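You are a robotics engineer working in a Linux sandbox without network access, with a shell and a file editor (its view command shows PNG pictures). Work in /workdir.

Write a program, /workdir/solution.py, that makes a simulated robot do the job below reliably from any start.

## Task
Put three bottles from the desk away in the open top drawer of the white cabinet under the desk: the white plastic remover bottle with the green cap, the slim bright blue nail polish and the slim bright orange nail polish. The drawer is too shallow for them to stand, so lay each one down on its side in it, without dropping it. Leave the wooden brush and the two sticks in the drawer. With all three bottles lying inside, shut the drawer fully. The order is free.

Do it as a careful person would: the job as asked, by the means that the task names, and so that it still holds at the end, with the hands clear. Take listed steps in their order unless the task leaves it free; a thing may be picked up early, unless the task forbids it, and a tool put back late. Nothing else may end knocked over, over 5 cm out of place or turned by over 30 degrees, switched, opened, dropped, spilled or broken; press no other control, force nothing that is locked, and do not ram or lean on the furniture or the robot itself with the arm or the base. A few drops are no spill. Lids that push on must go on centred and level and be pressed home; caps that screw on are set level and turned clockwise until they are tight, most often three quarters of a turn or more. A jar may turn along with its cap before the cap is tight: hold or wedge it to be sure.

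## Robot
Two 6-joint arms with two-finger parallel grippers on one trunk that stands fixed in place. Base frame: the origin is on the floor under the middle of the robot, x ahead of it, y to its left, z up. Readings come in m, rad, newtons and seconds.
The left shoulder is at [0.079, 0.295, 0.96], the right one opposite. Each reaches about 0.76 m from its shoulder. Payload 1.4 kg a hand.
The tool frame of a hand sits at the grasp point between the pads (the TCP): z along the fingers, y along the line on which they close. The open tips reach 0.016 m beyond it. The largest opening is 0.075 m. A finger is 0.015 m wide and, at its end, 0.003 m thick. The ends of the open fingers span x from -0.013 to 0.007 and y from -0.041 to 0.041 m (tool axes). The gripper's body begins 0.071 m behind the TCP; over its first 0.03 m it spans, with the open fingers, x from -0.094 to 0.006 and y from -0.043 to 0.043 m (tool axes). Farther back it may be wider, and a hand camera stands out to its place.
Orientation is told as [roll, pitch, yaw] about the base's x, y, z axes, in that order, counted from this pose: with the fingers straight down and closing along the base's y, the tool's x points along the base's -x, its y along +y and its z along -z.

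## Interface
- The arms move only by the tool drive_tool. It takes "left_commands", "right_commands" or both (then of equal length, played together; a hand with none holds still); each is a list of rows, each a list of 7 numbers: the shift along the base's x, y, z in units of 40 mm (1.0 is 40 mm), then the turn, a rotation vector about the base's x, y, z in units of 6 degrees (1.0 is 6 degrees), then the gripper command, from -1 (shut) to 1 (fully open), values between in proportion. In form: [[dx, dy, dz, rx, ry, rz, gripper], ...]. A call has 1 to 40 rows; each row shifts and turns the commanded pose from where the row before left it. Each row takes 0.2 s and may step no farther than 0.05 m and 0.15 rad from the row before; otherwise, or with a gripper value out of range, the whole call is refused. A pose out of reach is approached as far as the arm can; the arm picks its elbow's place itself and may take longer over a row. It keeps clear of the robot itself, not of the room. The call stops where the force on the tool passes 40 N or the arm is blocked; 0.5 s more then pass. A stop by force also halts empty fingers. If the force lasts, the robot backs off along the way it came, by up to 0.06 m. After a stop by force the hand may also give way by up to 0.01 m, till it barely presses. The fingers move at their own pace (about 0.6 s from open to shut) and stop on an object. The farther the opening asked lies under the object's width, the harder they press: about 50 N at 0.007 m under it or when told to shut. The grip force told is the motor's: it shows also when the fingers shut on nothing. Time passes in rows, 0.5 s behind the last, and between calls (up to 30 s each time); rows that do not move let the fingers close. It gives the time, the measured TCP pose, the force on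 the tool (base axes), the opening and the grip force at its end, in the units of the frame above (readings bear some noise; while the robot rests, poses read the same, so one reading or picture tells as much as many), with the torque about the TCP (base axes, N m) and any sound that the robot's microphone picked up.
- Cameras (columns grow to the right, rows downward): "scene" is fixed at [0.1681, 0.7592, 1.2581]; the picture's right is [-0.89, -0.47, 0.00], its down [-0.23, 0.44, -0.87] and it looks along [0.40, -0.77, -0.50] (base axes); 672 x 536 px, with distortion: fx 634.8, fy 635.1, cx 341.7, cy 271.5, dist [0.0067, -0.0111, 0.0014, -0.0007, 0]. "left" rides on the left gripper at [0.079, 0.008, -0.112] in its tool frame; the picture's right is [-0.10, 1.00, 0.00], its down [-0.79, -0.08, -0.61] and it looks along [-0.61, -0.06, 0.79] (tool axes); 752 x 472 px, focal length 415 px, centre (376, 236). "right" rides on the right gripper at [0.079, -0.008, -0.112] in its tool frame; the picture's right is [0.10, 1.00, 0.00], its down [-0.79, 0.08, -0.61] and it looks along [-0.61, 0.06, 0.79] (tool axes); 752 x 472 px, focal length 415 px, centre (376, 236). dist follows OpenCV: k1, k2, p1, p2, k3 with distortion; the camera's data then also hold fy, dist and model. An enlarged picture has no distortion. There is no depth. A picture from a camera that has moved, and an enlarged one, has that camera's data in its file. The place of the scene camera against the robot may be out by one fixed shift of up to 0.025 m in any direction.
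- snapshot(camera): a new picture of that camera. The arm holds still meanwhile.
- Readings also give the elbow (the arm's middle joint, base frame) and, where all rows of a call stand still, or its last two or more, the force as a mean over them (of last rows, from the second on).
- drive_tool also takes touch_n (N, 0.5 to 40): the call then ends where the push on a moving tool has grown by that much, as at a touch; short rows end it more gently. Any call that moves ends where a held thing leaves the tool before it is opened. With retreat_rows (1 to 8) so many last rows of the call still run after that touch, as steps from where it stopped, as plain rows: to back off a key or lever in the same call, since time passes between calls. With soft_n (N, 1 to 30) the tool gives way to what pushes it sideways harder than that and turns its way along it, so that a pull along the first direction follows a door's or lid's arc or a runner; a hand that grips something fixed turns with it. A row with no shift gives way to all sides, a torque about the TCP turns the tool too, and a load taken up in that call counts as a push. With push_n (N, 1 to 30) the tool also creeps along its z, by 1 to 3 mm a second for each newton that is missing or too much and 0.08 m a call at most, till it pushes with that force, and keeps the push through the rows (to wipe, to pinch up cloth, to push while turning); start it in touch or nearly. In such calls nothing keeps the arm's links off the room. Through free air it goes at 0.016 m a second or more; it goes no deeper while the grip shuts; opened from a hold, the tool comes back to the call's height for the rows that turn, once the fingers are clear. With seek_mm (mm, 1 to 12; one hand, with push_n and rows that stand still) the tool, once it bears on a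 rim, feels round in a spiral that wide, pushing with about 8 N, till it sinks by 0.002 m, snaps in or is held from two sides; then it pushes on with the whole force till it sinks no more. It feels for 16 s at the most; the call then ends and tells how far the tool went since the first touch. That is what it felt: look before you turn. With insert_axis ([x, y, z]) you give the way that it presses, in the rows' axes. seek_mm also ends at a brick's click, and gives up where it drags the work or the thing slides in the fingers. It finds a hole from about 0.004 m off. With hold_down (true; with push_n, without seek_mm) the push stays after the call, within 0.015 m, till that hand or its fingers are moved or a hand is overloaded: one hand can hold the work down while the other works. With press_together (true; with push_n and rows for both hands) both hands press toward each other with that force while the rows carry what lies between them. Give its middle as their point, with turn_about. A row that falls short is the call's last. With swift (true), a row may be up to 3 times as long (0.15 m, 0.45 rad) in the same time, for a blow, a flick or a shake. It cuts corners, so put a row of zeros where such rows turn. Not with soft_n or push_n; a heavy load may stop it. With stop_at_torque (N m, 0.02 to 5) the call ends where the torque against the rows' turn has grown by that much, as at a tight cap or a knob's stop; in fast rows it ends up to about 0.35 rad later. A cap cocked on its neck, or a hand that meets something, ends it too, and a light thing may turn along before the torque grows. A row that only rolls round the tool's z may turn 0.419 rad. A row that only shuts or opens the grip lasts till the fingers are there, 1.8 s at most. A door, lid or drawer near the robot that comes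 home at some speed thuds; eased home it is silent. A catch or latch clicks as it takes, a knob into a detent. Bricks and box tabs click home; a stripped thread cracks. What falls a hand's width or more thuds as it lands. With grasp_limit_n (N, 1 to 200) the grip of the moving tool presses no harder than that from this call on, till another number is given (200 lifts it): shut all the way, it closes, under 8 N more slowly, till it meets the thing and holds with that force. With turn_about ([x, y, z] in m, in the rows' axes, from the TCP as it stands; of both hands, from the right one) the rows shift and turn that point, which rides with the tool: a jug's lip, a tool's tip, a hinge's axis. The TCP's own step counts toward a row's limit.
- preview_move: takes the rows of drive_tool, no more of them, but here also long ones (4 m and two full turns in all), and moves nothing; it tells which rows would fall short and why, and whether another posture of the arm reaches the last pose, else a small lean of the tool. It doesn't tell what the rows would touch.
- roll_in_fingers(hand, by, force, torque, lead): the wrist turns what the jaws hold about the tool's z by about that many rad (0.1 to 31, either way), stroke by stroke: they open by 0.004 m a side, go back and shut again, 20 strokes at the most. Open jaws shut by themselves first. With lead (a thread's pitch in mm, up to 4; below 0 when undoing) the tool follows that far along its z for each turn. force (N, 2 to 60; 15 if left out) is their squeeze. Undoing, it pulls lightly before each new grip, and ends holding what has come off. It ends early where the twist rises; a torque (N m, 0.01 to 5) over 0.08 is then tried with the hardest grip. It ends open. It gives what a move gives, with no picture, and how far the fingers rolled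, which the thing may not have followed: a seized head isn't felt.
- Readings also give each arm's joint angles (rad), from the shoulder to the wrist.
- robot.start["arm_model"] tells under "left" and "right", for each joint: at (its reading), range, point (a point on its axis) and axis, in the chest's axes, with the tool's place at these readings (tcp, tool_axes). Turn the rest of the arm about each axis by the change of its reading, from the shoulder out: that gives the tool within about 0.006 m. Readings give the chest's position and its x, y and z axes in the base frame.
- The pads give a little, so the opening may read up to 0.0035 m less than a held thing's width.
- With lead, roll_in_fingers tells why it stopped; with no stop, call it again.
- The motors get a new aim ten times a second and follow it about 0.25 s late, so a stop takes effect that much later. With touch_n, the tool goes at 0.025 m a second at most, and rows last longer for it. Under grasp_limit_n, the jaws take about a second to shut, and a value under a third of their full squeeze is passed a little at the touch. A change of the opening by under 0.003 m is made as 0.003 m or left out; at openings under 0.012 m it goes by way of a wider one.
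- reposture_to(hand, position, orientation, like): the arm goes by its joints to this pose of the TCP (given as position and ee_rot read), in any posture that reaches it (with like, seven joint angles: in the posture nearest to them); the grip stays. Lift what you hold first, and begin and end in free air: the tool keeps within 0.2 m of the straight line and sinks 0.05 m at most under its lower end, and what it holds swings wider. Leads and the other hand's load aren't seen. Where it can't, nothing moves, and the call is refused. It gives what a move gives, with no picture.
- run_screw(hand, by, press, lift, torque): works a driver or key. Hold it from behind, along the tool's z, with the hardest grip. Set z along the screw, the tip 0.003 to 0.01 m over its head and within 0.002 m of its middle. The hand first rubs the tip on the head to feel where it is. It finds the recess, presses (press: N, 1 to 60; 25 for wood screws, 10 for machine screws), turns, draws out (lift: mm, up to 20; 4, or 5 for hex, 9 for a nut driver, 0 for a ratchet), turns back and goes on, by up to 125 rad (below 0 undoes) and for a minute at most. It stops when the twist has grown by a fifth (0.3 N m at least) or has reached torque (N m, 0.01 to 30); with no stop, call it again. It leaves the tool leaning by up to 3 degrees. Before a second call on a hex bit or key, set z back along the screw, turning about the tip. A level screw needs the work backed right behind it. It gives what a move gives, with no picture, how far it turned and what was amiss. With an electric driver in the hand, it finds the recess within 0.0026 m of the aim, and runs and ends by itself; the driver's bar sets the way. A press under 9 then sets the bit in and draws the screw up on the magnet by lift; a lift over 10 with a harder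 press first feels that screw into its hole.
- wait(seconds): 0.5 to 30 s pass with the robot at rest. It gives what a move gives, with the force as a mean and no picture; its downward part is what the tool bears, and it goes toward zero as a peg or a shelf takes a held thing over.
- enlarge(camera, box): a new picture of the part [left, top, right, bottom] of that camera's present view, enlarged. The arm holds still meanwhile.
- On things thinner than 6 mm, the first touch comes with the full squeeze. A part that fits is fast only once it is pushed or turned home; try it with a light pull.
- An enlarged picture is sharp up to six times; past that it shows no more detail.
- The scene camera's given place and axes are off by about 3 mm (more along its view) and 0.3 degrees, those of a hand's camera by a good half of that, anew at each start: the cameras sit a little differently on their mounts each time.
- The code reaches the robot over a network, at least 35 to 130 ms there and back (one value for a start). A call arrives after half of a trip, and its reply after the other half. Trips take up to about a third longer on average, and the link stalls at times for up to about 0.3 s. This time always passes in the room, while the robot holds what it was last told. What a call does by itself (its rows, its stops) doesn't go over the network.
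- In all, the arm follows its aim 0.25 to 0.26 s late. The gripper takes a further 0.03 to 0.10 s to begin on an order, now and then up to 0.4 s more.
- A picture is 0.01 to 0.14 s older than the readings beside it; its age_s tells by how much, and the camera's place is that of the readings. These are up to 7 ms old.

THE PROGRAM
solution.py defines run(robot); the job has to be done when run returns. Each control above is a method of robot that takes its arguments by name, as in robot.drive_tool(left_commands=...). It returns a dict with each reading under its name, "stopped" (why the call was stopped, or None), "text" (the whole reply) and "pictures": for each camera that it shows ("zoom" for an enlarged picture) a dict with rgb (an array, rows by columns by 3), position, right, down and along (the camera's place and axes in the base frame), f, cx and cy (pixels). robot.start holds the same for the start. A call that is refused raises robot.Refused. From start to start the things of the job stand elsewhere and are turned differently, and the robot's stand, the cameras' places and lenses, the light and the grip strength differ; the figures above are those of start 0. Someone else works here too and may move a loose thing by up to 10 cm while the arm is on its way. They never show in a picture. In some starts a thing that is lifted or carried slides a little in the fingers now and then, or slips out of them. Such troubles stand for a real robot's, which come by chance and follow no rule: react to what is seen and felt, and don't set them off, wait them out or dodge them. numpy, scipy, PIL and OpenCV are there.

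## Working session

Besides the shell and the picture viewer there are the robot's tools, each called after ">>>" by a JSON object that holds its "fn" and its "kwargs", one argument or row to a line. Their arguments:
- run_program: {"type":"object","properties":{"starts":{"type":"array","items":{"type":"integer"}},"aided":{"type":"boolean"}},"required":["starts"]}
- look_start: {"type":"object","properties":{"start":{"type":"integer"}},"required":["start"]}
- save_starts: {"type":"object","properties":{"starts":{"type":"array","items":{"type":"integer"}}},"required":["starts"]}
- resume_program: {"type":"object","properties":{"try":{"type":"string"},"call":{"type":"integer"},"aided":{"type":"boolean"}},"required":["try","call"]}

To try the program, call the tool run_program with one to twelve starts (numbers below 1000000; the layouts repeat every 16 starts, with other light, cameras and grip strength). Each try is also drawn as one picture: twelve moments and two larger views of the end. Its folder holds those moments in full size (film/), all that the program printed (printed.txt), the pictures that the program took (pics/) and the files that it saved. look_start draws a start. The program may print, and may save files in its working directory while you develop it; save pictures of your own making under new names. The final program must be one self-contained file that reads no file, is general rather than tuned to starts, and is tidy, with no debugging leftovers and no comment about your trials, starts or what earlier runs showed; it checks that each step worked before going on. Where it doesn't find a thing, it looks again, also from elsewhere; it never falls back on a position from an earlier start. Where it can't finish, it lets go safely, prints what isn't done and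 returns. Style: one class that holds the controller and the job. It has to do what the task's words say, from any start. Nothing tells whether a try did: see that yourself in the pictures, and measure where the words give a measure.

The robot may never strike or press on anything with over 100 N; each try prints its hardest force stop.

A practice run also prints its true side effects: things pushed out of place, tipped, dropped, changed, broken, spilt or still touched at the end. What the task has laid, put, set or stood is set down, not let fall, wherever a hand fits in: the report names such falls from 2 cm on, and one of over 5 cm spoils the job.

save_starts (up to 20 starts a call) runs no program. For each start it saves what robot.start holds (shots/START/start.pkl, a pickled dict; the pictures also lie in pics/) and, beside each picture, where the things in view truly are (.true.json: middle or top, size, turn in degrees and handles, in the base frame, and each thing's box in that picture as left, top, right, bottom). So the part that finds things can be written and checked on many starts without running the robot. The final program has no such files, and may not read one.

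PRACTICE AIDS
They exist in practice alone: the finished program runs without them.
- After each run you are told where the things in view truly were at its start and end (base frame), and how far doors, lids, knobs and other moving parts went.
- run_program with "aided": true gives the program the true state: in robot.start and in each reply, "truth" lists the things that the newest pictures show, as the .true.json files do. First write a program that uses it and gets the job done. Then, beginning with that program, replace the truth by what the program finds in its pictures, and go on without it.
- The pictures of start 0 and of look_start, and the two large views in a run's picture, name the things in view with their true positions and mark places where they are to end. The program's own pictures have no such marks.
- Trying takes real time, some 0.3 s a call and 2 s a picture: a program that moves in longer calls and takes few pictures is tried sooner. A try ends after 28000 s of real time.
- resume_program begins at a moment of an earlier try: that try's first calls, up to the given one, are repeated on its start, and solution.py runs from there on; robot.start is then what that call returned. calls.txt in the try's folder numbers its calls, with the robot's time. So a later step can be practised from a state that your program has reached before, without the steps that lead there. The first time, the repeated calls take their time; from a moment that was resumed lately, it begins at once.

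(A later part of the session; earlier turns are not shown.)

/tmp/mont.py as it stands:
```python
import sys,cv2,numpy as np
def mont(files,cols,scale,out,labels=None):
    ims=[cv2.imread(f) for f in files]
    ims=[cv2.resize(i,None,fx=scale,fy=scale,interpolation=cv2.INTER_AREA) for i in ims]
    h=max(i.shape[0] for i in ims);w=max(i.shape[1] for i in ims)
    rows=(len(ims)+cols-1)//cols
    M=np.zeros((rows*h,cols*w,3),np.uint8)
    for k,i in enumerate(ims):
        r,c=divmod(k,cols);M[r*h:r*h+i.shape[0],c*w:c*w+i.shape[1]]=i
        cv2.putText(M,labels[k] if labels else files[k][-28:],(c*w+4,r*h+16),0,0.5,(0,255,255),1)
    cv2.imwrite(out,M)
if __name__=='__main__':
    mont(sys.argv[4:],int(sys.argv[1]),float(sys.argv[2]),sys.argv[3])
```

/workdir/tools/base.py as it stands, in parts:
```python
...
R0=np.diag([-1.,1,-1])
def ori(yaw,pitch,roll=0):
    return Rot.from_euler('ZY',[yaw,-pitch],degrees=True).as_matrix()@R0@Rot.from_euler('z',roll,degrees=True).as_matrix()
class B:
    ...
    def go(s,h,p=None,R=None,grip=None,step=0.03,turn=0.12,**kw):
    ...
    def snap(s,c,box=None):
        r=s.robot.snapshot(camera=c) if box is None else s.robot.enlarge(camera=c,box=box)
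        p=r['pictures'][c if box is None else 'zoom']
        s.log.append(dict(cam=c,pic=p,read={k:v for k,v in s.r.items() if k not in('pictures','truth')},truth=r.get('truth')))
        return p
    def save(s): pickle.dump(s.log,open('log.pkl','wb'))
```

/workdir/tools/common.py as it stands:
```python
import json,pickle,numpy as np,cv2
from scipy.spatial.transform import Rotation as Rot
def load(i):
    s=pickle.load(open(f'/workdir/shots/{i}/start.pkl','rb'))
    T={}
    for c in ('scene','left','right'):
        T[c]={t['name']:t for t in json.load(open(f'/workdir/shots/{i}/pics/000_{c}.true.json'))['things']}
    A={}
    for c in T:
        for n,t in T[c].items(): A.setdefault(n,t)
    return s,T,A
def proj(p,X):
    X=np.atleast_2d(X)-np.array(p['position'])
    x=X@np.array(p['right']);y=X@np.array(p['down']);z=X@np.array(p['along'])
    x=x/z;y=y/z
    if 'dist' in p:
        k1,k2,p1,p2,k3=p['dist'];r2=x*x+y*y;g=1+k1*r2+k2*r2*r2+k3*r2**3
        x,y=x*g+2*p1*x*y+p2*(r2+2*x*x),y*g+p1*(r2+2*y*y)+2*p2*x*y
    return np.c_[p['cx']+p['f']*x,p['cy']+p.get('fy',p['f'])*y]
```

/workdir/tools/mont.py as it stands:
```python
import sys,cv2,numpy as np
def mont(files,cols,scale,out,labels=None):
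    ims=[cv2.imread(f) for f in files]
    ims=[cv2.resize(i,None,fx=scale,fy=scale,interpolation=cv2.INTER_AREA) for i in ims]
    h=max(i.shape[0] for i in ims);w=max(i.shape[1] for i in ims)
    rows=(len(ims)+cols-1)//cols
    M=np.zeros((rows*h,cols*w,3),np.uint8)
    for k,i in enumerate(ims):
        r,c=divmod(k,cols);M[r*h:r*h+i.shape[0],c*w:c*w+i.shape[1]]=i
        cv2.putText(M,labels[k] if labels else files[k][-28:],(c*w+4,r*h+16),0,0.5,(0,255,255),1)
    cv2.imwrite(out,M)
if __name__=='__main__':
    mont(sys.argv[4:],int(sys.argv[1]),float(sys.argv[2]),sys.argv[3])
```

```bash
cd /workdir; cat > tools/kin.py <<'E'
import numpy as np
LO=np.array([-2.5,-1.536,0.24,-1.536,-1.536,-2.059]);HI=np.array([2.5,2.059,3.054,1.536,1.536,2.059])
L1,L2,DEL=0.264,np.hypot(0.06,0.245),np.arctan2(0.06,0.245)
def ik(h,p,R):
    p=np.asarray(p,float);R=np.asarray(R,float)
    W=p-R@np.array([0.044,0,0.1663])-np.array([0.06,0.3 if h=='left' else -0.3,0.96])
    psi=np.arctan2(W[...,1],W[...,0]);c,s=np.cos(psi)[...,None],np.sin(psi)[...,None]
    m0=c*R[...,0,:]+s*R[...,1,:];m1=-s*R[...,0,:]+c*R[...,1,:];m2=R[...,2,:]
    a=-np.arcsin(np.clip(m1[...,2],-1,1));phi=np.arctan2(m0[...,2],m2[...,2])%(2*np.pi);b=np.arctan2(m1[...,0],m1[...,1])
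    r=np.hypot(W[...,0],W[...,1])-0.02-0.074*np.sin(phi);z=W[...,2]-0.074*np.cos(phi)
    d=np.hypot(r,z);e=np.arccos(np.clip((d*d-L1*L1-L2*L2)/(2*L1*L2),-1,1))
    q2=np.arctan2(r,z)-np.arctan2(L2*np.sin(e),L1+L2*np.cos(e));q3=e+DEL
    q=np.stack([psi,q2,q3,phi-q2-q3,a,b],-1)
    return q,L1+L2-d
def margin(h,p,R):
    q,sl=ik(h,p,R);return np.minimum(np.minimum(q-LO,HI-q).min(-1),np.where(sl<0,sl,9))
E
python3 - <<'E'
import sys;sys.path.insert(0,'/workdir/tools')
from common import *;from kin import *;from base import *
np.set_printoptions(precision=3,suppress=True,linewidth=200)
s,T,A=load(0)
for h in('left','right'):
    R=Rot.from_euler('xyz',s[h+'_ee_rot']).as_matrix()@R0
    print(ik(h,s[h+'_position'],R),s[h+'_joint angles'])
for p,o in [([0.42,0.10,0.95],(0,-35)),([0.42,0.10,0.95],(0,-5)),([0.36,0.07,0.80],(0,-25)),([0.33,0.07,0.70],(0,0)),([0.36,0.10,0.63],(0,20)),([0.36,0.10,0.80],(0,20)),([0.50,0.12,0.83],(-20,60)),([0.55,0.12,0.92],(0,90)),([0.55,0.12,0.90],(0,0)),([0.55,0.12,0.90],(-90,0))]:
    print(p,o,ik('left',p,ori(*o)),margin('left',p,ori(*o)))
E
cat tools/kin.py tools/base.py > solution.py; cat >> solution.py <<'E'
def run(robot):
    b=B(robot)
    b.go('right',[0.25,-0.45,1.0],ori(0,0))
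    b.go('left',[0.42,0.10,0.93],ori(0,0));b.snap('left')
    b.go('left',[0.36,0.07,0.80],ori(0,-20));b.snap('left');b.snap('scene')
    b.go('left',[0.33,0.07,0.70],ori(0,0));b.snap('left');b.snap('scene');b.snap('scene',[330,0,672,330])
    b.go('left',[0.38,0.10,0.63],ori(0,20));b.snap('left');b.snap('scene')
    b.go('left',[0.36,0.10,0.80],ori(0,20))
    b.go('left',[0.50,0.12,0.83],ori(-20,60));b.snap('left');b.snap('scene');b.snap('scene',[300,30,672,400])
    b.go('left',[0.55,0.12,0.92],ori(0,90));b.snap('left');b.snap('scene');b.snap('scene',[270,0,672,330])
    b.go('left',[0.52,0.12,0.80],ori(0,0));b.snap('left');b.snap('scene');b.snap('scene',[270,0,672,330])
    b.go('left',[0.50,0.12,0.80],ori(-90,0));b.snap('left');b.snap('scene');b.snap('scene',[270,0,672,330])
    b.go('left',[0.45,0.12,0.95],ori(0,0))
    r=b.go('left',[0.42,0.10,0.95],ori(0,-35));print(r['text'])
    b.save()
E
```

```text
(array([-0.237,  0.17 ,  1.662,  1.311,  0.002, -0.237]), np.float64(0.12490893503352773)) [0.237, 0.169, 0.0, 1.662, 1.311, 1.569, 0.237]
(array([0.764, 0.28 , 1.523, 1.335, 0.003, 0.762]), np.float64(0.10255498567935789)) [0.763, 0.279, 0.0, 1.524, 1.333, 1.573, 0.761]
[0.42, 0.1, 0.95] (0, -35) (array([-0.387,  1.283,  0.24 ,  2.194,  0.218, -0.322]), np.float64(-0.05822549511052855)) -0.6578112093761983
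[0.42, 0.1, 0.95] (0, -5) (array([-0.446,  0.883,  0.695,  1.642,  0.038, -0.444]), np.float64(0.013301114244705481)) -0.10572819178684734
[0.36, 0.07, 0.8] (0, -25) (array([-0.511,  1.117,  0.996,  1.415,  0.208, -0.47 ]), np.float64(0.03638843464719527)) 0.12107650625008537
[0.33, 0.07, 0.7] (0, 0) (array([-0.632,  0.874,  1.785,  0.482, -0.   , -0.632]), np.float64(0.1464899209333731)) 1.0535368813120158
[0.36, 0.1, 0.63] (0, 20) (array([-0.613,  0.973,  2.051, -0.172, -0.198, -0.584]), np.float64(0.19730693560032558)) 1.003458995661545
[0.36, 0.1, 0.8] (0, 20) (array([-0.613,  0.429,  2.058,  0.365, -0.198, -0.584]), np.float64(0.19878002746684553)) 0.9962066181481108
[0.5, 0.12, 0.83] (-20, 60) (array([-0.402,  0.484,  2.278, -0.667, -0.046, -0.026]), np.float64(0.24532100674977791)) 0.7763370912838488
[0.55, 0.12, 0.92] (0, 90) (array([-0.507,  0.586,  2.253, -1.268, -0.507, -0.   ]), np.float64(0.23983055447493395)) 0.26815912887406057
[0.55, 0.12, 0.9] (0, 0) (array([-0.325,  1.25 ,  0.24 ,  1.651, -0.   , -0.325]), np.float64(-0.0564058652833791)) -0.11492845787015393
[0.55, 0.12, 0.9] (-90, 0) (array([-0.429,  1.236,  0.24 ,  1.665, -0.   ,  1.142]), np.float64(-0.032971453947975515)) -0.12911680014856253
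```

>>> {"fn": "run_program", "kwargs": {
  "starts": [1]
}}

```text
start 1: the program ran to its end; ended at 28 s after 32 calls; force stops 0; side effects: none; picture: runs/004_start1/film.png
truly, at the start (base frame, m): tangerine nail polish middle [0.63, 0.085, 0.769], turned -90.0 degrees; top pedestal drawer inside top [0.593, 0.07, 0.49], turned -90.0 degrees; cobalt nail polish middle [0.68, 0.02, 0.769], turned -90.0 degrees; polish remover bottle middle [0.694, 0.183, 0.806], turned 9.0 degrees; top pedestal drawer middle [0.533, 0.07, 0.503], slid to 0.3 (shut 0.0, open 0.455); tangerine nail polish brush cap middle [0.63, 0.085, 0.783], turned -90.0 degrees; lid middle [0.694, 0.183, 0.867], turned 9.0 degrees; cobalt nail polish brush cap middle [0.68, 0.02, 0.783], turned -90.0 degrees
truly, at the end (base frame, m): tangerine nail polish middle [0.63, 0.085, 0.769], turned -90.0 degrees; top pedestal drawer inside top [0.593, 0.07, 0.49], turned -90.0 degrees; cobalt nail polish middle [0.68, 0.02, 0.769], turned -90.0 degrees; polish remover bottle middle [0.694, 0.183, 0.806], turned 9.0 degrees; top pedestal drawer middle [0.533, 0.07, 0.503], slid to 0.3 (shut 0.0, open 0.455); tangerine nail polish brush cap middle [0.63, 0.085, 0.783], turned -90.0 degrees; lid middle [0.694, 0.183, 0.867], turned 9.0 degrees; cobalt nail polish brush cap middle [0.68, 0.02, 0.783], turned -90.0 degrees; top chest drawer middle [0.15, -0.742, 0.81], slid to -0.0 (shut 0.0, open 0.343); nail brush middle [0.463, 0.15, 0.507], turned -80.0 degrees; face cloth middle [-0.028, -0.79, 0.953], its own corners [[-0.173, -0.679, 0.953], [-0.143, -0.926, 0.953], [0.108, -0.898, 0.953], [0.078, -0.651, 0.954]], 100% lying open
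truly, parts that move: top pedestal drawer slides from 0 (shut) to 455 (open) mm: 300 at the start, 300 to 300 on the way, 300 at the end; top chest drawer slides from 0 (shut) to 343 (open) mm: -0 at the start, -0 to -0 on the way, -0 at the end
0.2 -0.8  0.1] F [-7.1, 5.0, 0.7] open 0.0752 0.0 q [0.52, 1.014, 0.0, 1.126, 1.295, 1.405, 0.496]  {}
left t 8.1 to [0.33 0.07 0.7 ] err [-2.   2.2 -3.5] rot [ 0.4  0.6 -0. ] F [2.8, -0.6, -2.5] open 0.0752 0.0 q [0.63, 0.885, 0.0, 1.784, 0.485, 1.569, 0.63]  {}
left t 9.7 to [0.38 0.1  0.63] err [ 1.7 -6.4  5.9] rot [-0.5 -0.2  0.1] F [2.6, -1.4, -0.5] open 0.0752 0.1 q [0.59, 0.983, 0.0, 1.963, -0.106, 1.758, 0.564]  {}
left t 11.7 to [0.36 0.1  0.8 ] err [-3.2  3.7 -6.5] rot [ 0.4  1.  -0. ] F [0.5, 1.3, -2.8] open 0.0752 0.1 q [0.607, 0.443, 0.0, 2.066, 0.361, 1.765, 0.579]  {}
left t 13.7 to [0.5  0.12 0.83] err [ 0.3 -1.8  5.4] rot [-0.2 -0.3  0. ] F [-3.6, 0.7, 4.6] open 0.0752 0.1 q [0.407, 0.469, 0.0, 2.276, -0.656, 1.62, 0.031]  {}
left t 15.8 to [0.55 0.12 0.92] err [-1.8  1.3  1. ] rot [-0.1  0.2  0.1] F [-2.4, 1.3, 2.4] open 0.0752 0.0 q [0.506, 0.574, 0.0, 2.262, -1.26, 2.079, 0.003]  {}
left t 19.8 to [0.52 0.12 0.8 ] err [4.1 0.3 6.1] rot [-0.1 -2.9 -0.2] F [3.7, -1.5, -0.4] open 0.0752 0.2 q [0.346, 1.339, 0.0, 0.363, 1.393, 1.587, 0.34]  {}
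left t 23.5 to [0.5  0.12 0.8 ] err [-0.7  3.7 -5.4] rot [-1.5  0.7  0.5] F [6.9, -2.8, -1.0] open 0.0752 0.1 q [0.454, 1.03, 0.0, 1.019, 1.091, 1.541, -1.108]  {}
left t 27.2 to [0.45 0.12 0.95] err [18.7 -7.6 -7.5] rot [-1.5 -5.3 -0.5] F [-4.1, 1.5, -4.2] open 0.0752 0.0 q [0.398, 0.862, 0.0, 0.731, 1.45, 1.581, 0.387]  {}
left t 28.0 to [0.42 0.1  0.95] err [48.4 12.  -6.8] rot [ -1.6 -40.4   0. ] F [8.0, -4.3, 0.7] open 0.0752 0.2 q [0.398, 0.86, 0.0, 0.733, 1.45, 1.583, 0.389]  {}
clock: 28.0
left_position: [0.4684, 0.112, 0.9432]
left_ee_rot: [-0.026, -0.094, -0.007]
left_ft_force: [8.0, -4.3, 0.7]
left_wrist_torque: [-0.22, -0.44, -0.06]
left_opening: 0.0752
left_gripper_force: 0.2
left_joint angles: [0.398, 0.86, 0.0, 0.733, 1.45, 1.583, 0.389]
left_elbow: [0.263, 0.215, 1.1319]
left hand out of reach, approached as far as the arm can: row 1 (row 1: joint 4 at its end (1 is at the shoulder); short by 0.005 m and 0.105 rad)
right_position: [0.2501, -0.4505, 0.9982]
right_ee_rot: [-0.009, -0.005, -0.002]
right_ft_force: [-2.3, 1.9, -1.2]
right_wrist_torque: [-0.11, -0.04, -0.05]
right_opening: 0.0752
right_gripper_force: 0.2
right_joint angles: [-0.569, 0.017, 0.0, 1.735, 1.381, 1.576, -0.567]
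right_elbow: [0.0809, -0.313, 1.224]
left joints allow a turn about the tool's z of: [2.443, -1.571]
chest position: [-0.0001, -0.0, 0.9599]
chest axes: [[1.0, 0.0, 0.0], [0.0, 1.0, 0.0], [0.0, 0.0, 1.0]]
```

```bash
cd /workdir; ls runs/004_start1/pics/*.png; python3 tools/mont.py 3 0.9 view/a.png $(ls runs/004_start1/pics/*left.png | tail -8);  python3 tools/mont.py 3 0.9 view/b.png $(ls runs/004_start1/pics/*zoom.png) runs/003_start1/pics/*zoom.png
```

```text
runs/004_start1/pics/000_left.png
runs/004_start1/pics/000_right.png
runs/004_start1/pics/000_scene.png
runs/004_start1/pics/003_left.png
runs/004_start1/pics/006_left.png
runs/004_start1/pics/007_scene.png
runs/004_start1/pics/009_left.png
runs/004_start1/pics/010_scene.png
runs/004_start1/pics/011_zoom.png
runs/004_start1/pics/013_left.png
runs/004_start1/pics/014_scene.png
runs/004_start1/pics/017_left.png
runs/004_start1/pics/018_scene.png
runs/004_start1/pics/019_zoom.png
runs/004_start1/pics/021_left.png
runs/004_start1/pics/022_scene.png
runs/004_start1/pics/023_zoom.png
runs/004_start1/pics/025_left.png
runs/004_start1/pics/026_scene.png
runs/004_start1/pics/027_zoom.png
runs/004_start1/pics/029_left.png
runs/004_start1/pics/030_scene.png
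runs/004_start1/pics/031_zoom.png
```

View /workdir/view/a.png

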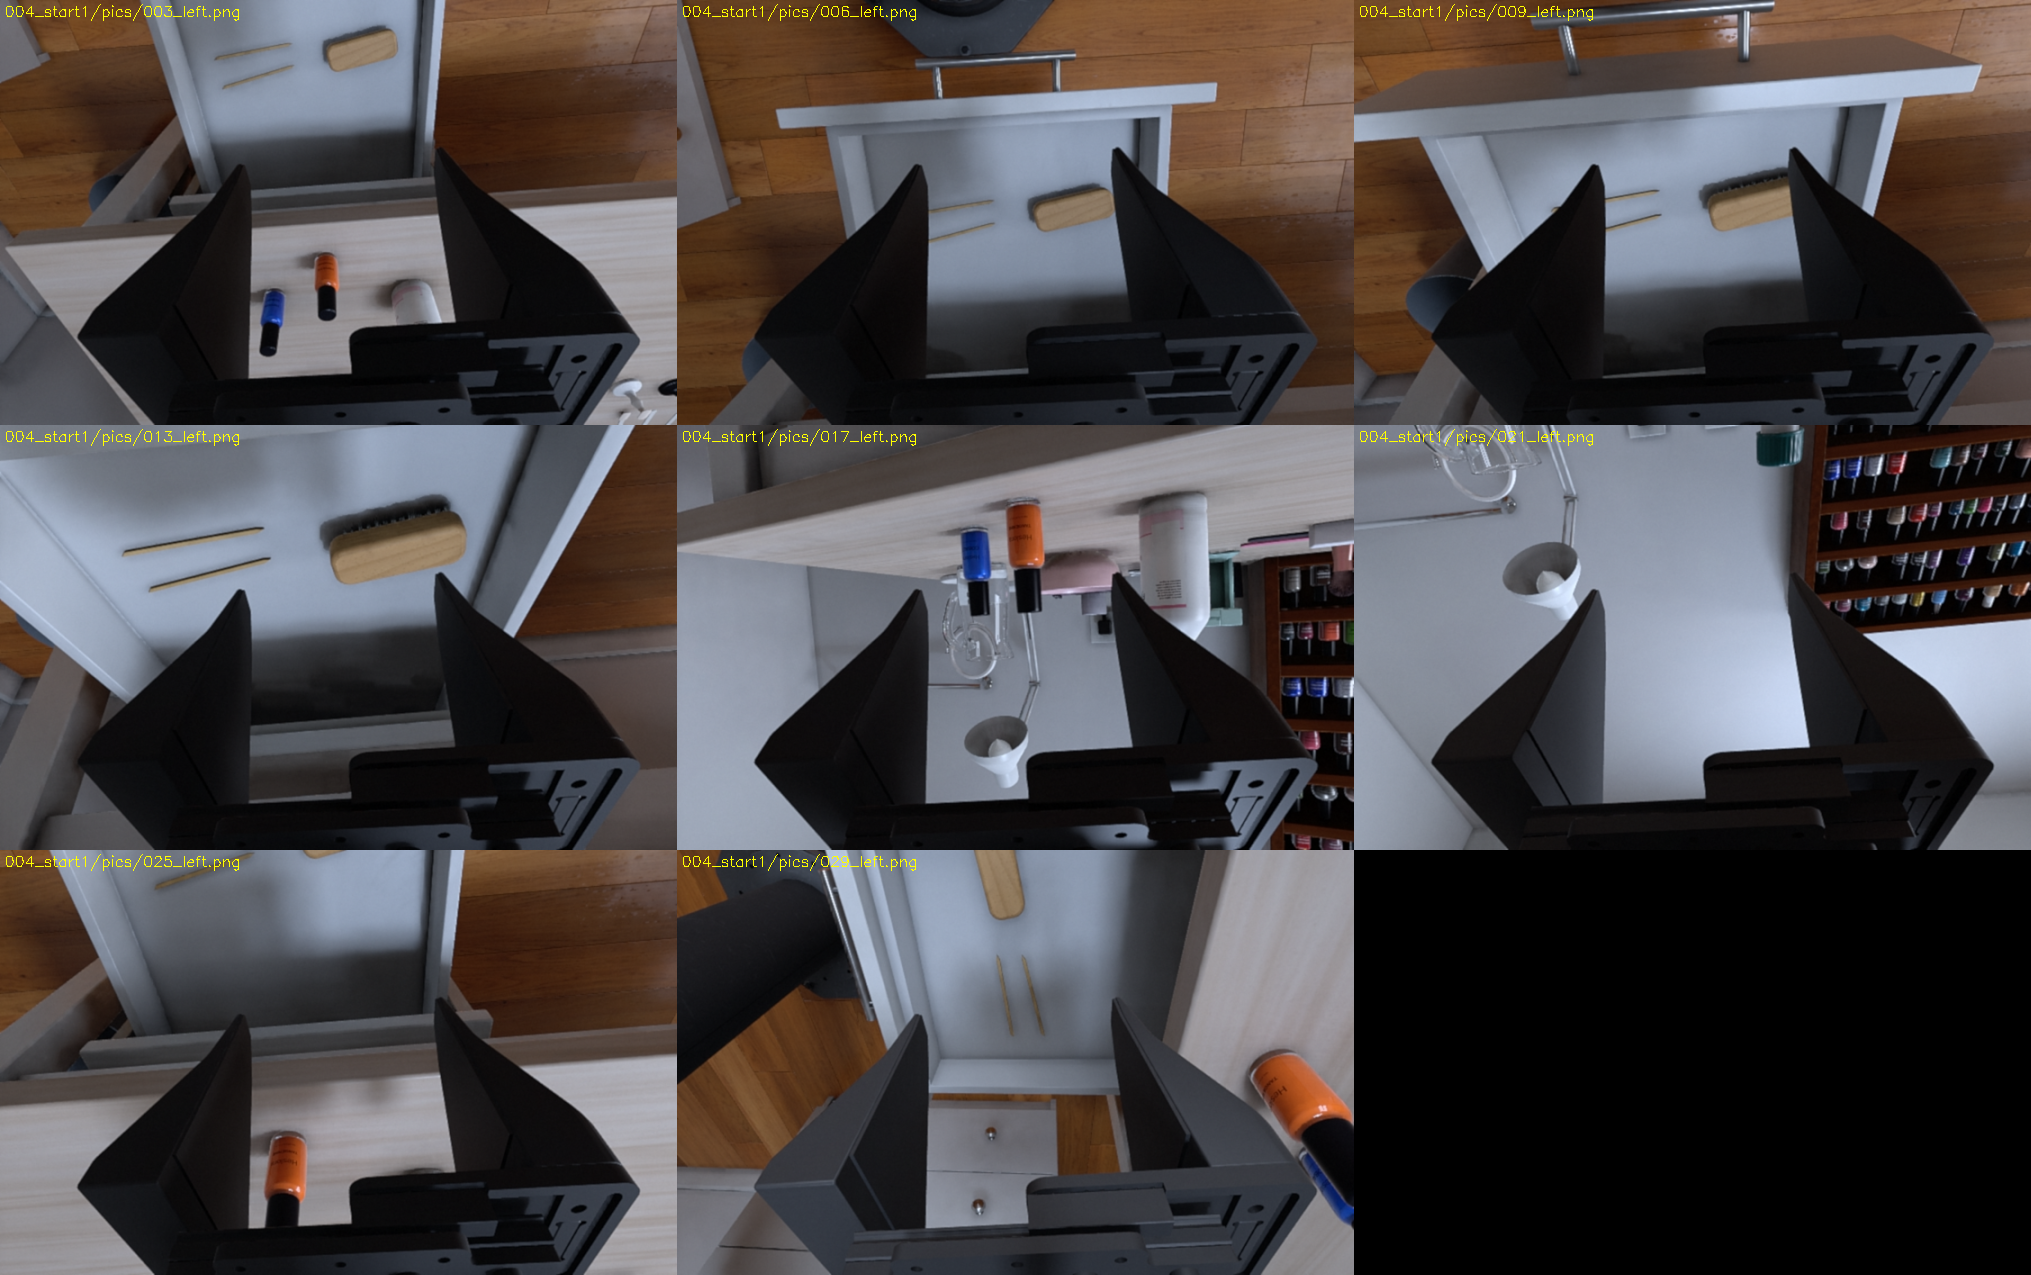

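View /workdir/view/b.png

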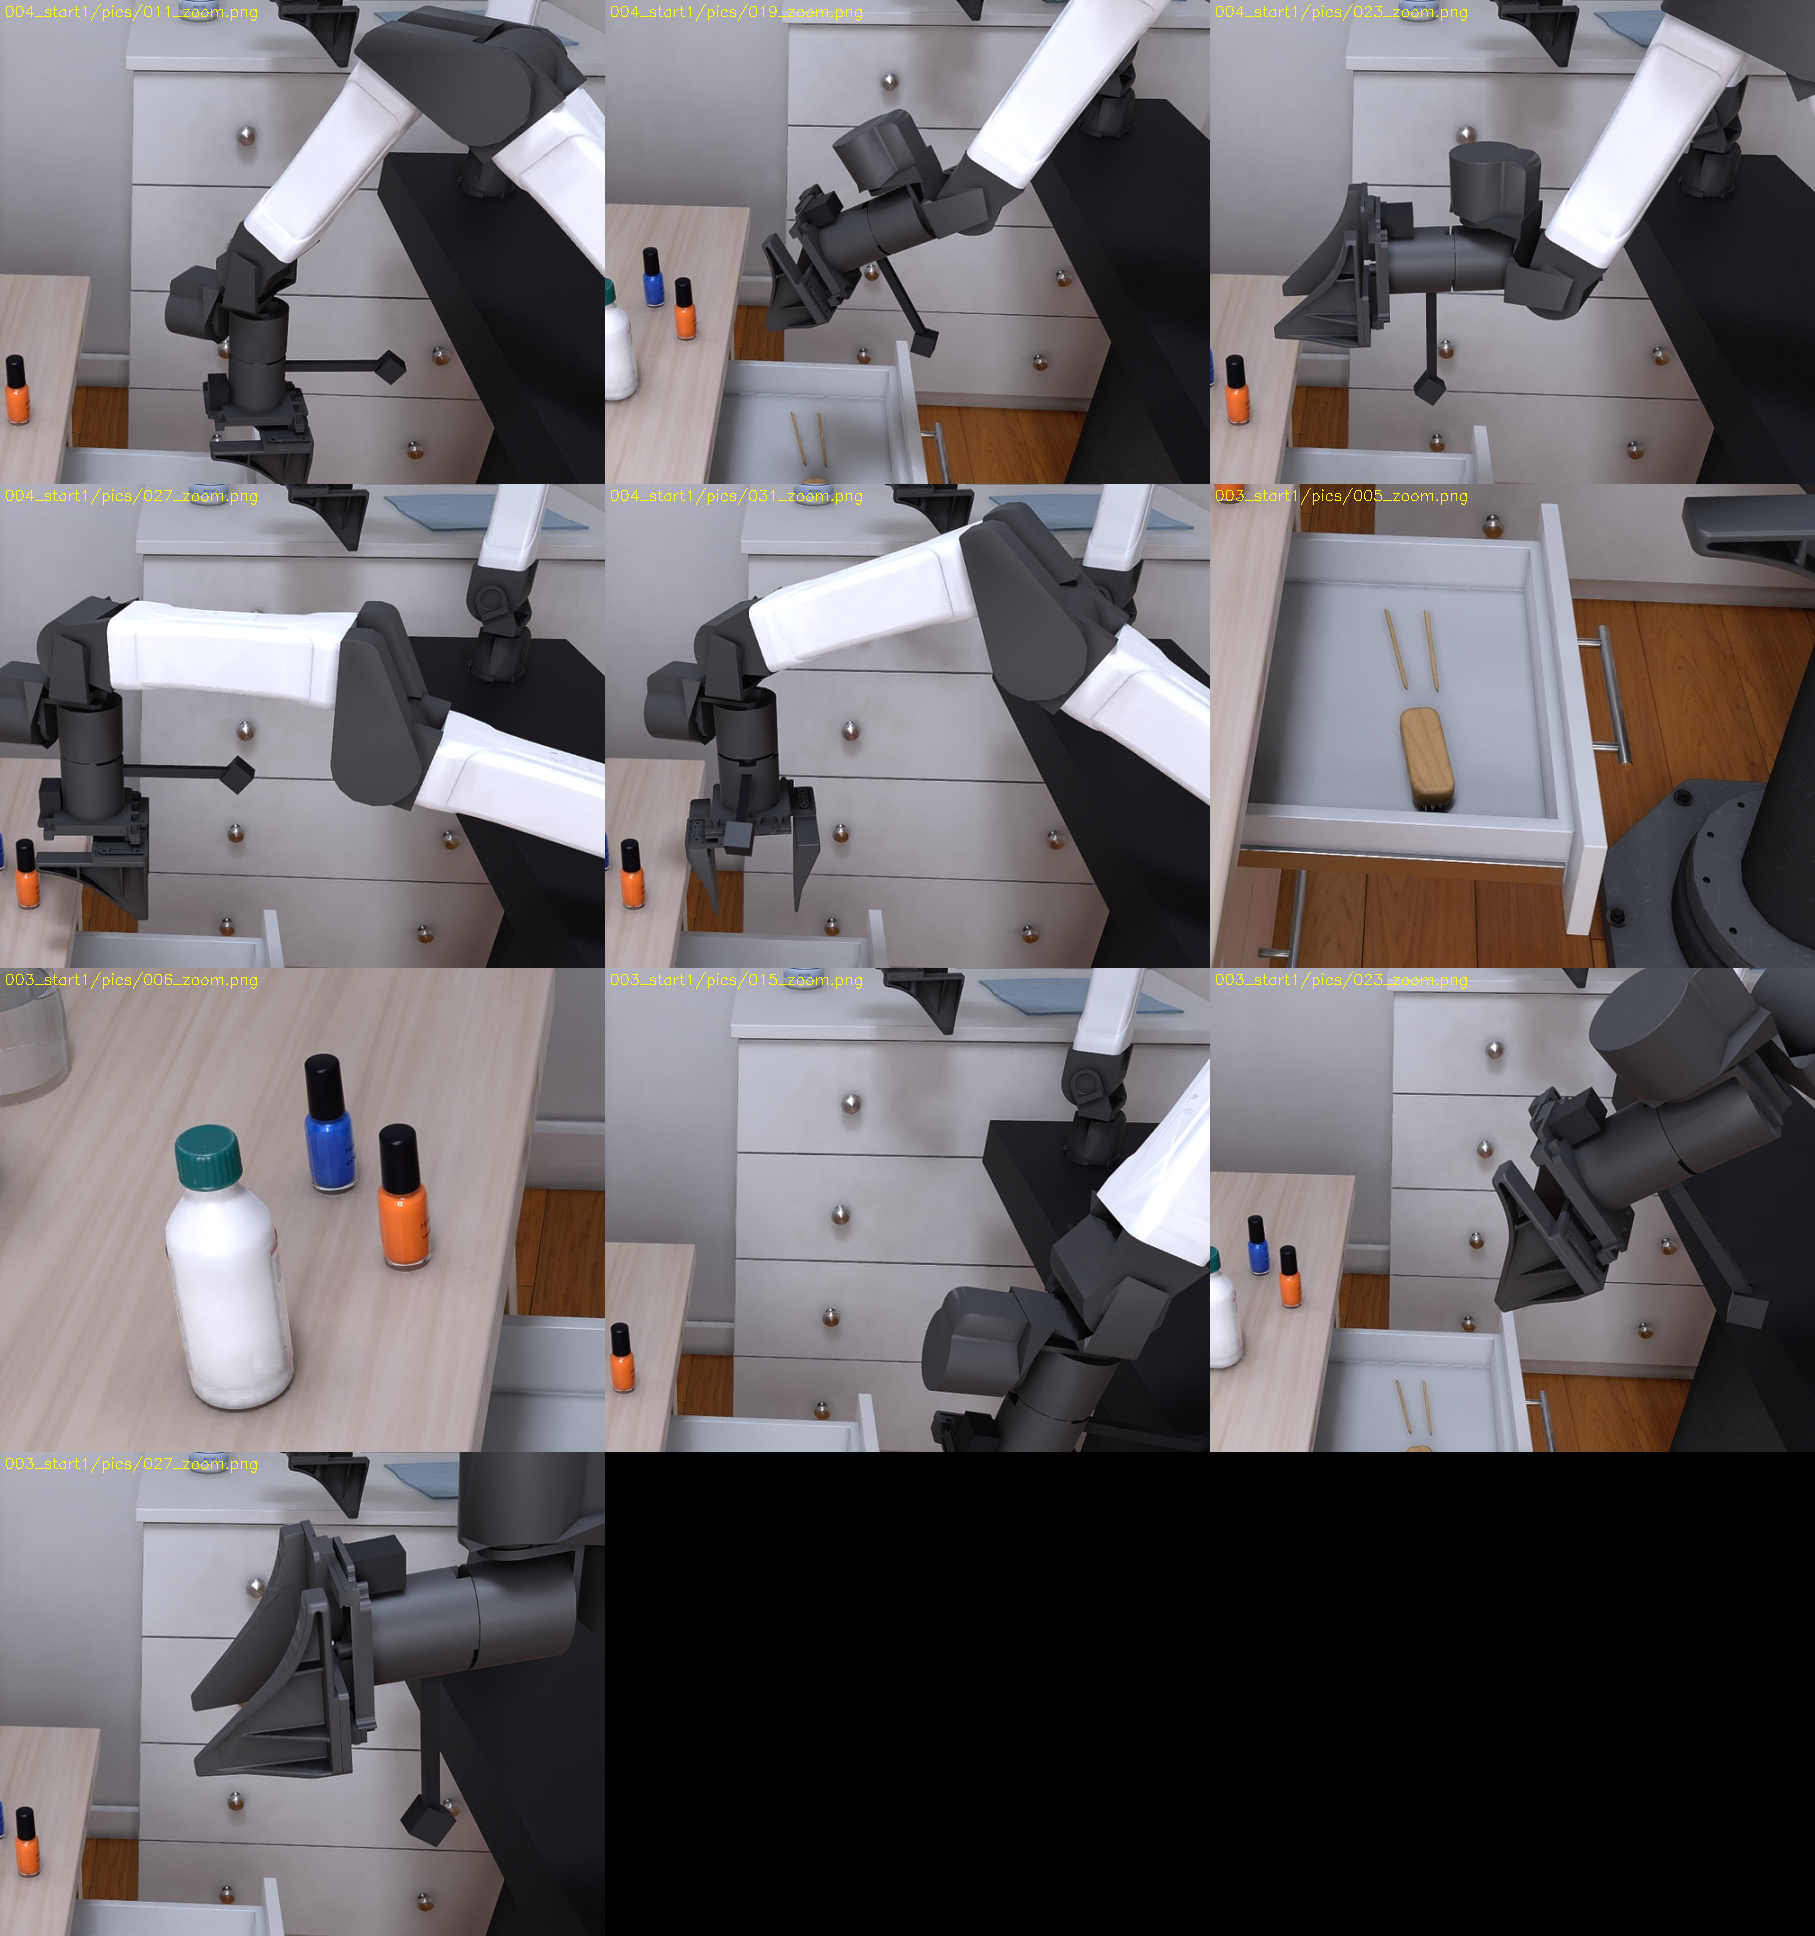

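```bash
cd /workdir; cat > tools/grid.py <<'E'
import cv2,sys,numpy as np
def grid(f,box,s,step=20):
    im=cv2.imread(f);l,t,r,b=box
    im=cv2.resize(im[t:b,l:r],None,fx=s,fy=s,interpolation=cv2.INTER_CUBIC)
    im=np.clip(255*(im/255.)**0.7,0,255).astype(np.uint8)
    for x in range((l//step+1)*step,r,step):
        X=int((x-l+0.5)*s);cv2.line(im,(X,0),(X,8),(0,255,255),1)
        if x%(2*step)==0:cv2.putText(im,str(x),(X-12,20),0,0.4,(0,255,255),1)
    for y in range((t//step+1)*step,b,step):
        Y=int((y-t+0.5)*s);cv2.line(im,(0,Y),(8,Y),(0,255,255),1)
        if y%(2*step)==0:cv2.putText(im,str(y),(10,Y+4),0,0.4,(0,255,255),1)
    return im
E
cat >> tools/common.py <<'E'
def pic(path):
    p=json.load(open(path.replace('.png','.json')));p['rgb']=cv2.imread(path)[:,:,::-1].copy()
    for k in('position','right','down','along'):p[k]=np.array(p[k])
    return p
def moved(p,d):
    R=Rot.from_rotvec(d[3:6]).as_matrix();q=dict(p);q['position']=np.array(p['position'])+d[:3]
    for k in('right','down','along'):q[k]=R@np.array(p[k])
    return q
E
python3 - <<'E'
import sys;sys.path.insert(0,'/workdir/tools')
from common import *
from scipy.optimize import least_squares
np.set_printoptions(precision=4,suppress=True,linewidth=200)
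# pixel picks read off the montages (scale 0.9)
def m(ox,oy,pts): return {k:((x-ox)/0.9,(y-oy)/0.9) for k,(x,y) in pts.items()}
V={'runs/003_start1/pics/005_zoom.png':m(1210,484,dict(PoR=(1557,504),PiR=(1541,504),PoL=(1607,848),PiL=(1583,847),PoLb=(1589,934),PiLb=(1566,933),WiR=(1528,547),WiL=(1552,819),WoL=(1571,831),FR=(1524,591),HR=(1604,627),HL=(1626,763))),
'runs/003_start1/pics/006_zoom.png':m(0,968,dict(cob=(322,1060),tan=(398,1131),lid=(207,1141))),
'runs/004_start1/pics/006_left.png':m(677,0,dict(PoR=(777,109),PiR=(779,127),PoL=(1217,83),PiL=(1216,101),WiR=(837,136),WiL=(1161,118),HR=(916,64),HL=(1075,55),FL=(1139,119),FR=(862,136))),
'runs/004_start1/pics/009_left.png':m(1354,0,dict(PoL=(1981,65),PiL=(1975,91),PoLb=(1893,36),PoRb=(1424,73),HR=(1532,23),HL=(1773,5))),
}
names=['uo','ui','pw','pt','pb','wt','wo','hl','uw']
x0=[0.035,0.053,0.21,0.57,0.46,0.545,0.18,0.08,0.068]
def pts(x):
    uo,ui,pw,pt,pb,wt,wo,hl,uw=x
    d=dict(PoR=(uo,-pw,pt),PiR=(ui,-pw,pt),PoL=(uo,pw,pt),PiL=(ui,pw,pt),PoLb=(uo,pw,pb),PoRb=(uo,-pw,pb),PiLb=(ui,pw,pb),WiR=(uw,-.1655,wt),WiL=(uw,.1655,wt),WoL=(ui,wo,wt),FR=(uw,-.1655,.49),FL=(uw,.1655,.49),HR=(0,-hl,.516),HL=(0,hl,.516))
    d={k:np.array(v)+[0.292,0.07,0] for k,v in d.items()}
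    d.update(cob=np.array([.68,.02,.819]),tan=np.array([.63,.085,.819]),lid=np.array([.694,.183,.876]))
    return d
P={f:pic(f) for f in V}
def res(x):
    d=pts(x[:9]);r=[]
    for i,(f,o) in enumerate(V.items()):
        j=max(0,i-1);c=x[9+6*j:15+6*j];p=moved(P[f],c)
        for k,uv in o.items(): r+=list(proj(p,d[k])[0]-uv)
    r+=list(x[9:12]/0.015)+list(x[12:15]/0.004)
    for j in(1,2): r+=list(x[9+6*j:12+6*j]/0.008)+list(x[12+6*j:15+6*j]/0.05)
    return np.array(r)
s=least_squares(res,x0+[0]*18,loss='soft_l1')
print(dict(zip(names,s.x[:9].round(4))));print(s.x[9:].reshape(3,6));print(s.fun.round(1))
E
```

```text
{'uo': np.float64(0.0386), 'ui': np.float64(0.0557), 'pw': np.float64(0.2085), 'pt': np.float64(0.5704), 'pb': np.float64(0.4566), 'wt': np.float64(0.5461), 'wo': np.float64(0.1767), 'hl': np.float64(0.0841), 'uw': np.float64(0.0699)}
[[-0.0059  0.009  -0.0116  0.0077 -0.0083  0.0018]
 [ 0.0217  0.0031  0.0022  0.0546  0.0629  0.033 ]
 [ 0.0132  0.003   0.0014  0.0578  0.0505  0.0358]]
[ 0.5  0.4 -0.  -0.2 -0.7  0.3  0.3  0.  -1.3  0.1  0.5 -0.1 -0.1  0.7  4.  -1.3  4.7 -0.1 -0.9 -3.2 -1.9  0.2 -0.3  1.5  0.6  0.2 -0.1  0.  -0.3 -0.3 -1.5 -0.5  0.7  0.1  0.2 -0.6 -0.3  0.3  1.7
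  2.2 -0.9  1.   0.2  0.4 -0.  -0.   2.8 -0.8 -2.5 -1.2  1.4  0.1 -2.5  0.9 -0.1 -0.3 -0.   0.7  0.3 -0.2 -0.1 -1.4 -0.4  0.6 -0.8  1.9 -2.1  0.5  2.7  0.4  0.3  1.1  1.3  0.7  1.7  0.4  0.2  1.2
  1.   0.7]
```

```bash
cd /workdir; cat tools/kin.py tools/base.py > solution.py; cat >> solution.py <<'E'
def run(robot):
    b=B(robot)
    T={t['name']:t for t in robot.start['truth']}
    hx,hy,_=T['top pedestal drawer']['handles'][0]
    b.go('right',[0.25,-0.33,0.98],ori(0,0))
    b.go('left',[0.27,0.33,0.98],ori(0,0))
    b.snap('scene')
    for h,sg in(('left',1),('right',-1)):
        for (du,dv,z,yaw,pit) in [(0.05,0.05,0.90,0,0),(0.08,0.0,0.80,0,-12),(0.05,0.05,0.72,0,5),(0.10,0.05,0.70,-30,25),(0.16,0.12,0.68,-35,45),(0.14,0.03,0.72,-80,5),(0.12,0.0,0.64,-50,0),(0.14,0.0,0.8,20,5),(0.16,0.0,0.86,-20,25),(0.2,0.0,0.84,-20,45),(0.24,0.02,0.82,-20,60),(0.2,0.08,0.85,10,40),(0.05,0.05,0.90,0,0)]:
            p=[hx+du,hy+sg*dv,z];R=ori(sg*yaw,pit)
            if margin(h,p,R)<0.12: print('skip',p,yaw,pit);continue
            b.go(h,p,R);b.snap(h)
            if pit in(25,60):b.snap('scene')
        b.go(h,[0.25,sg*0.33,0.98],ori(0,0))
    b.save()
E
```

```text
(no output)
```

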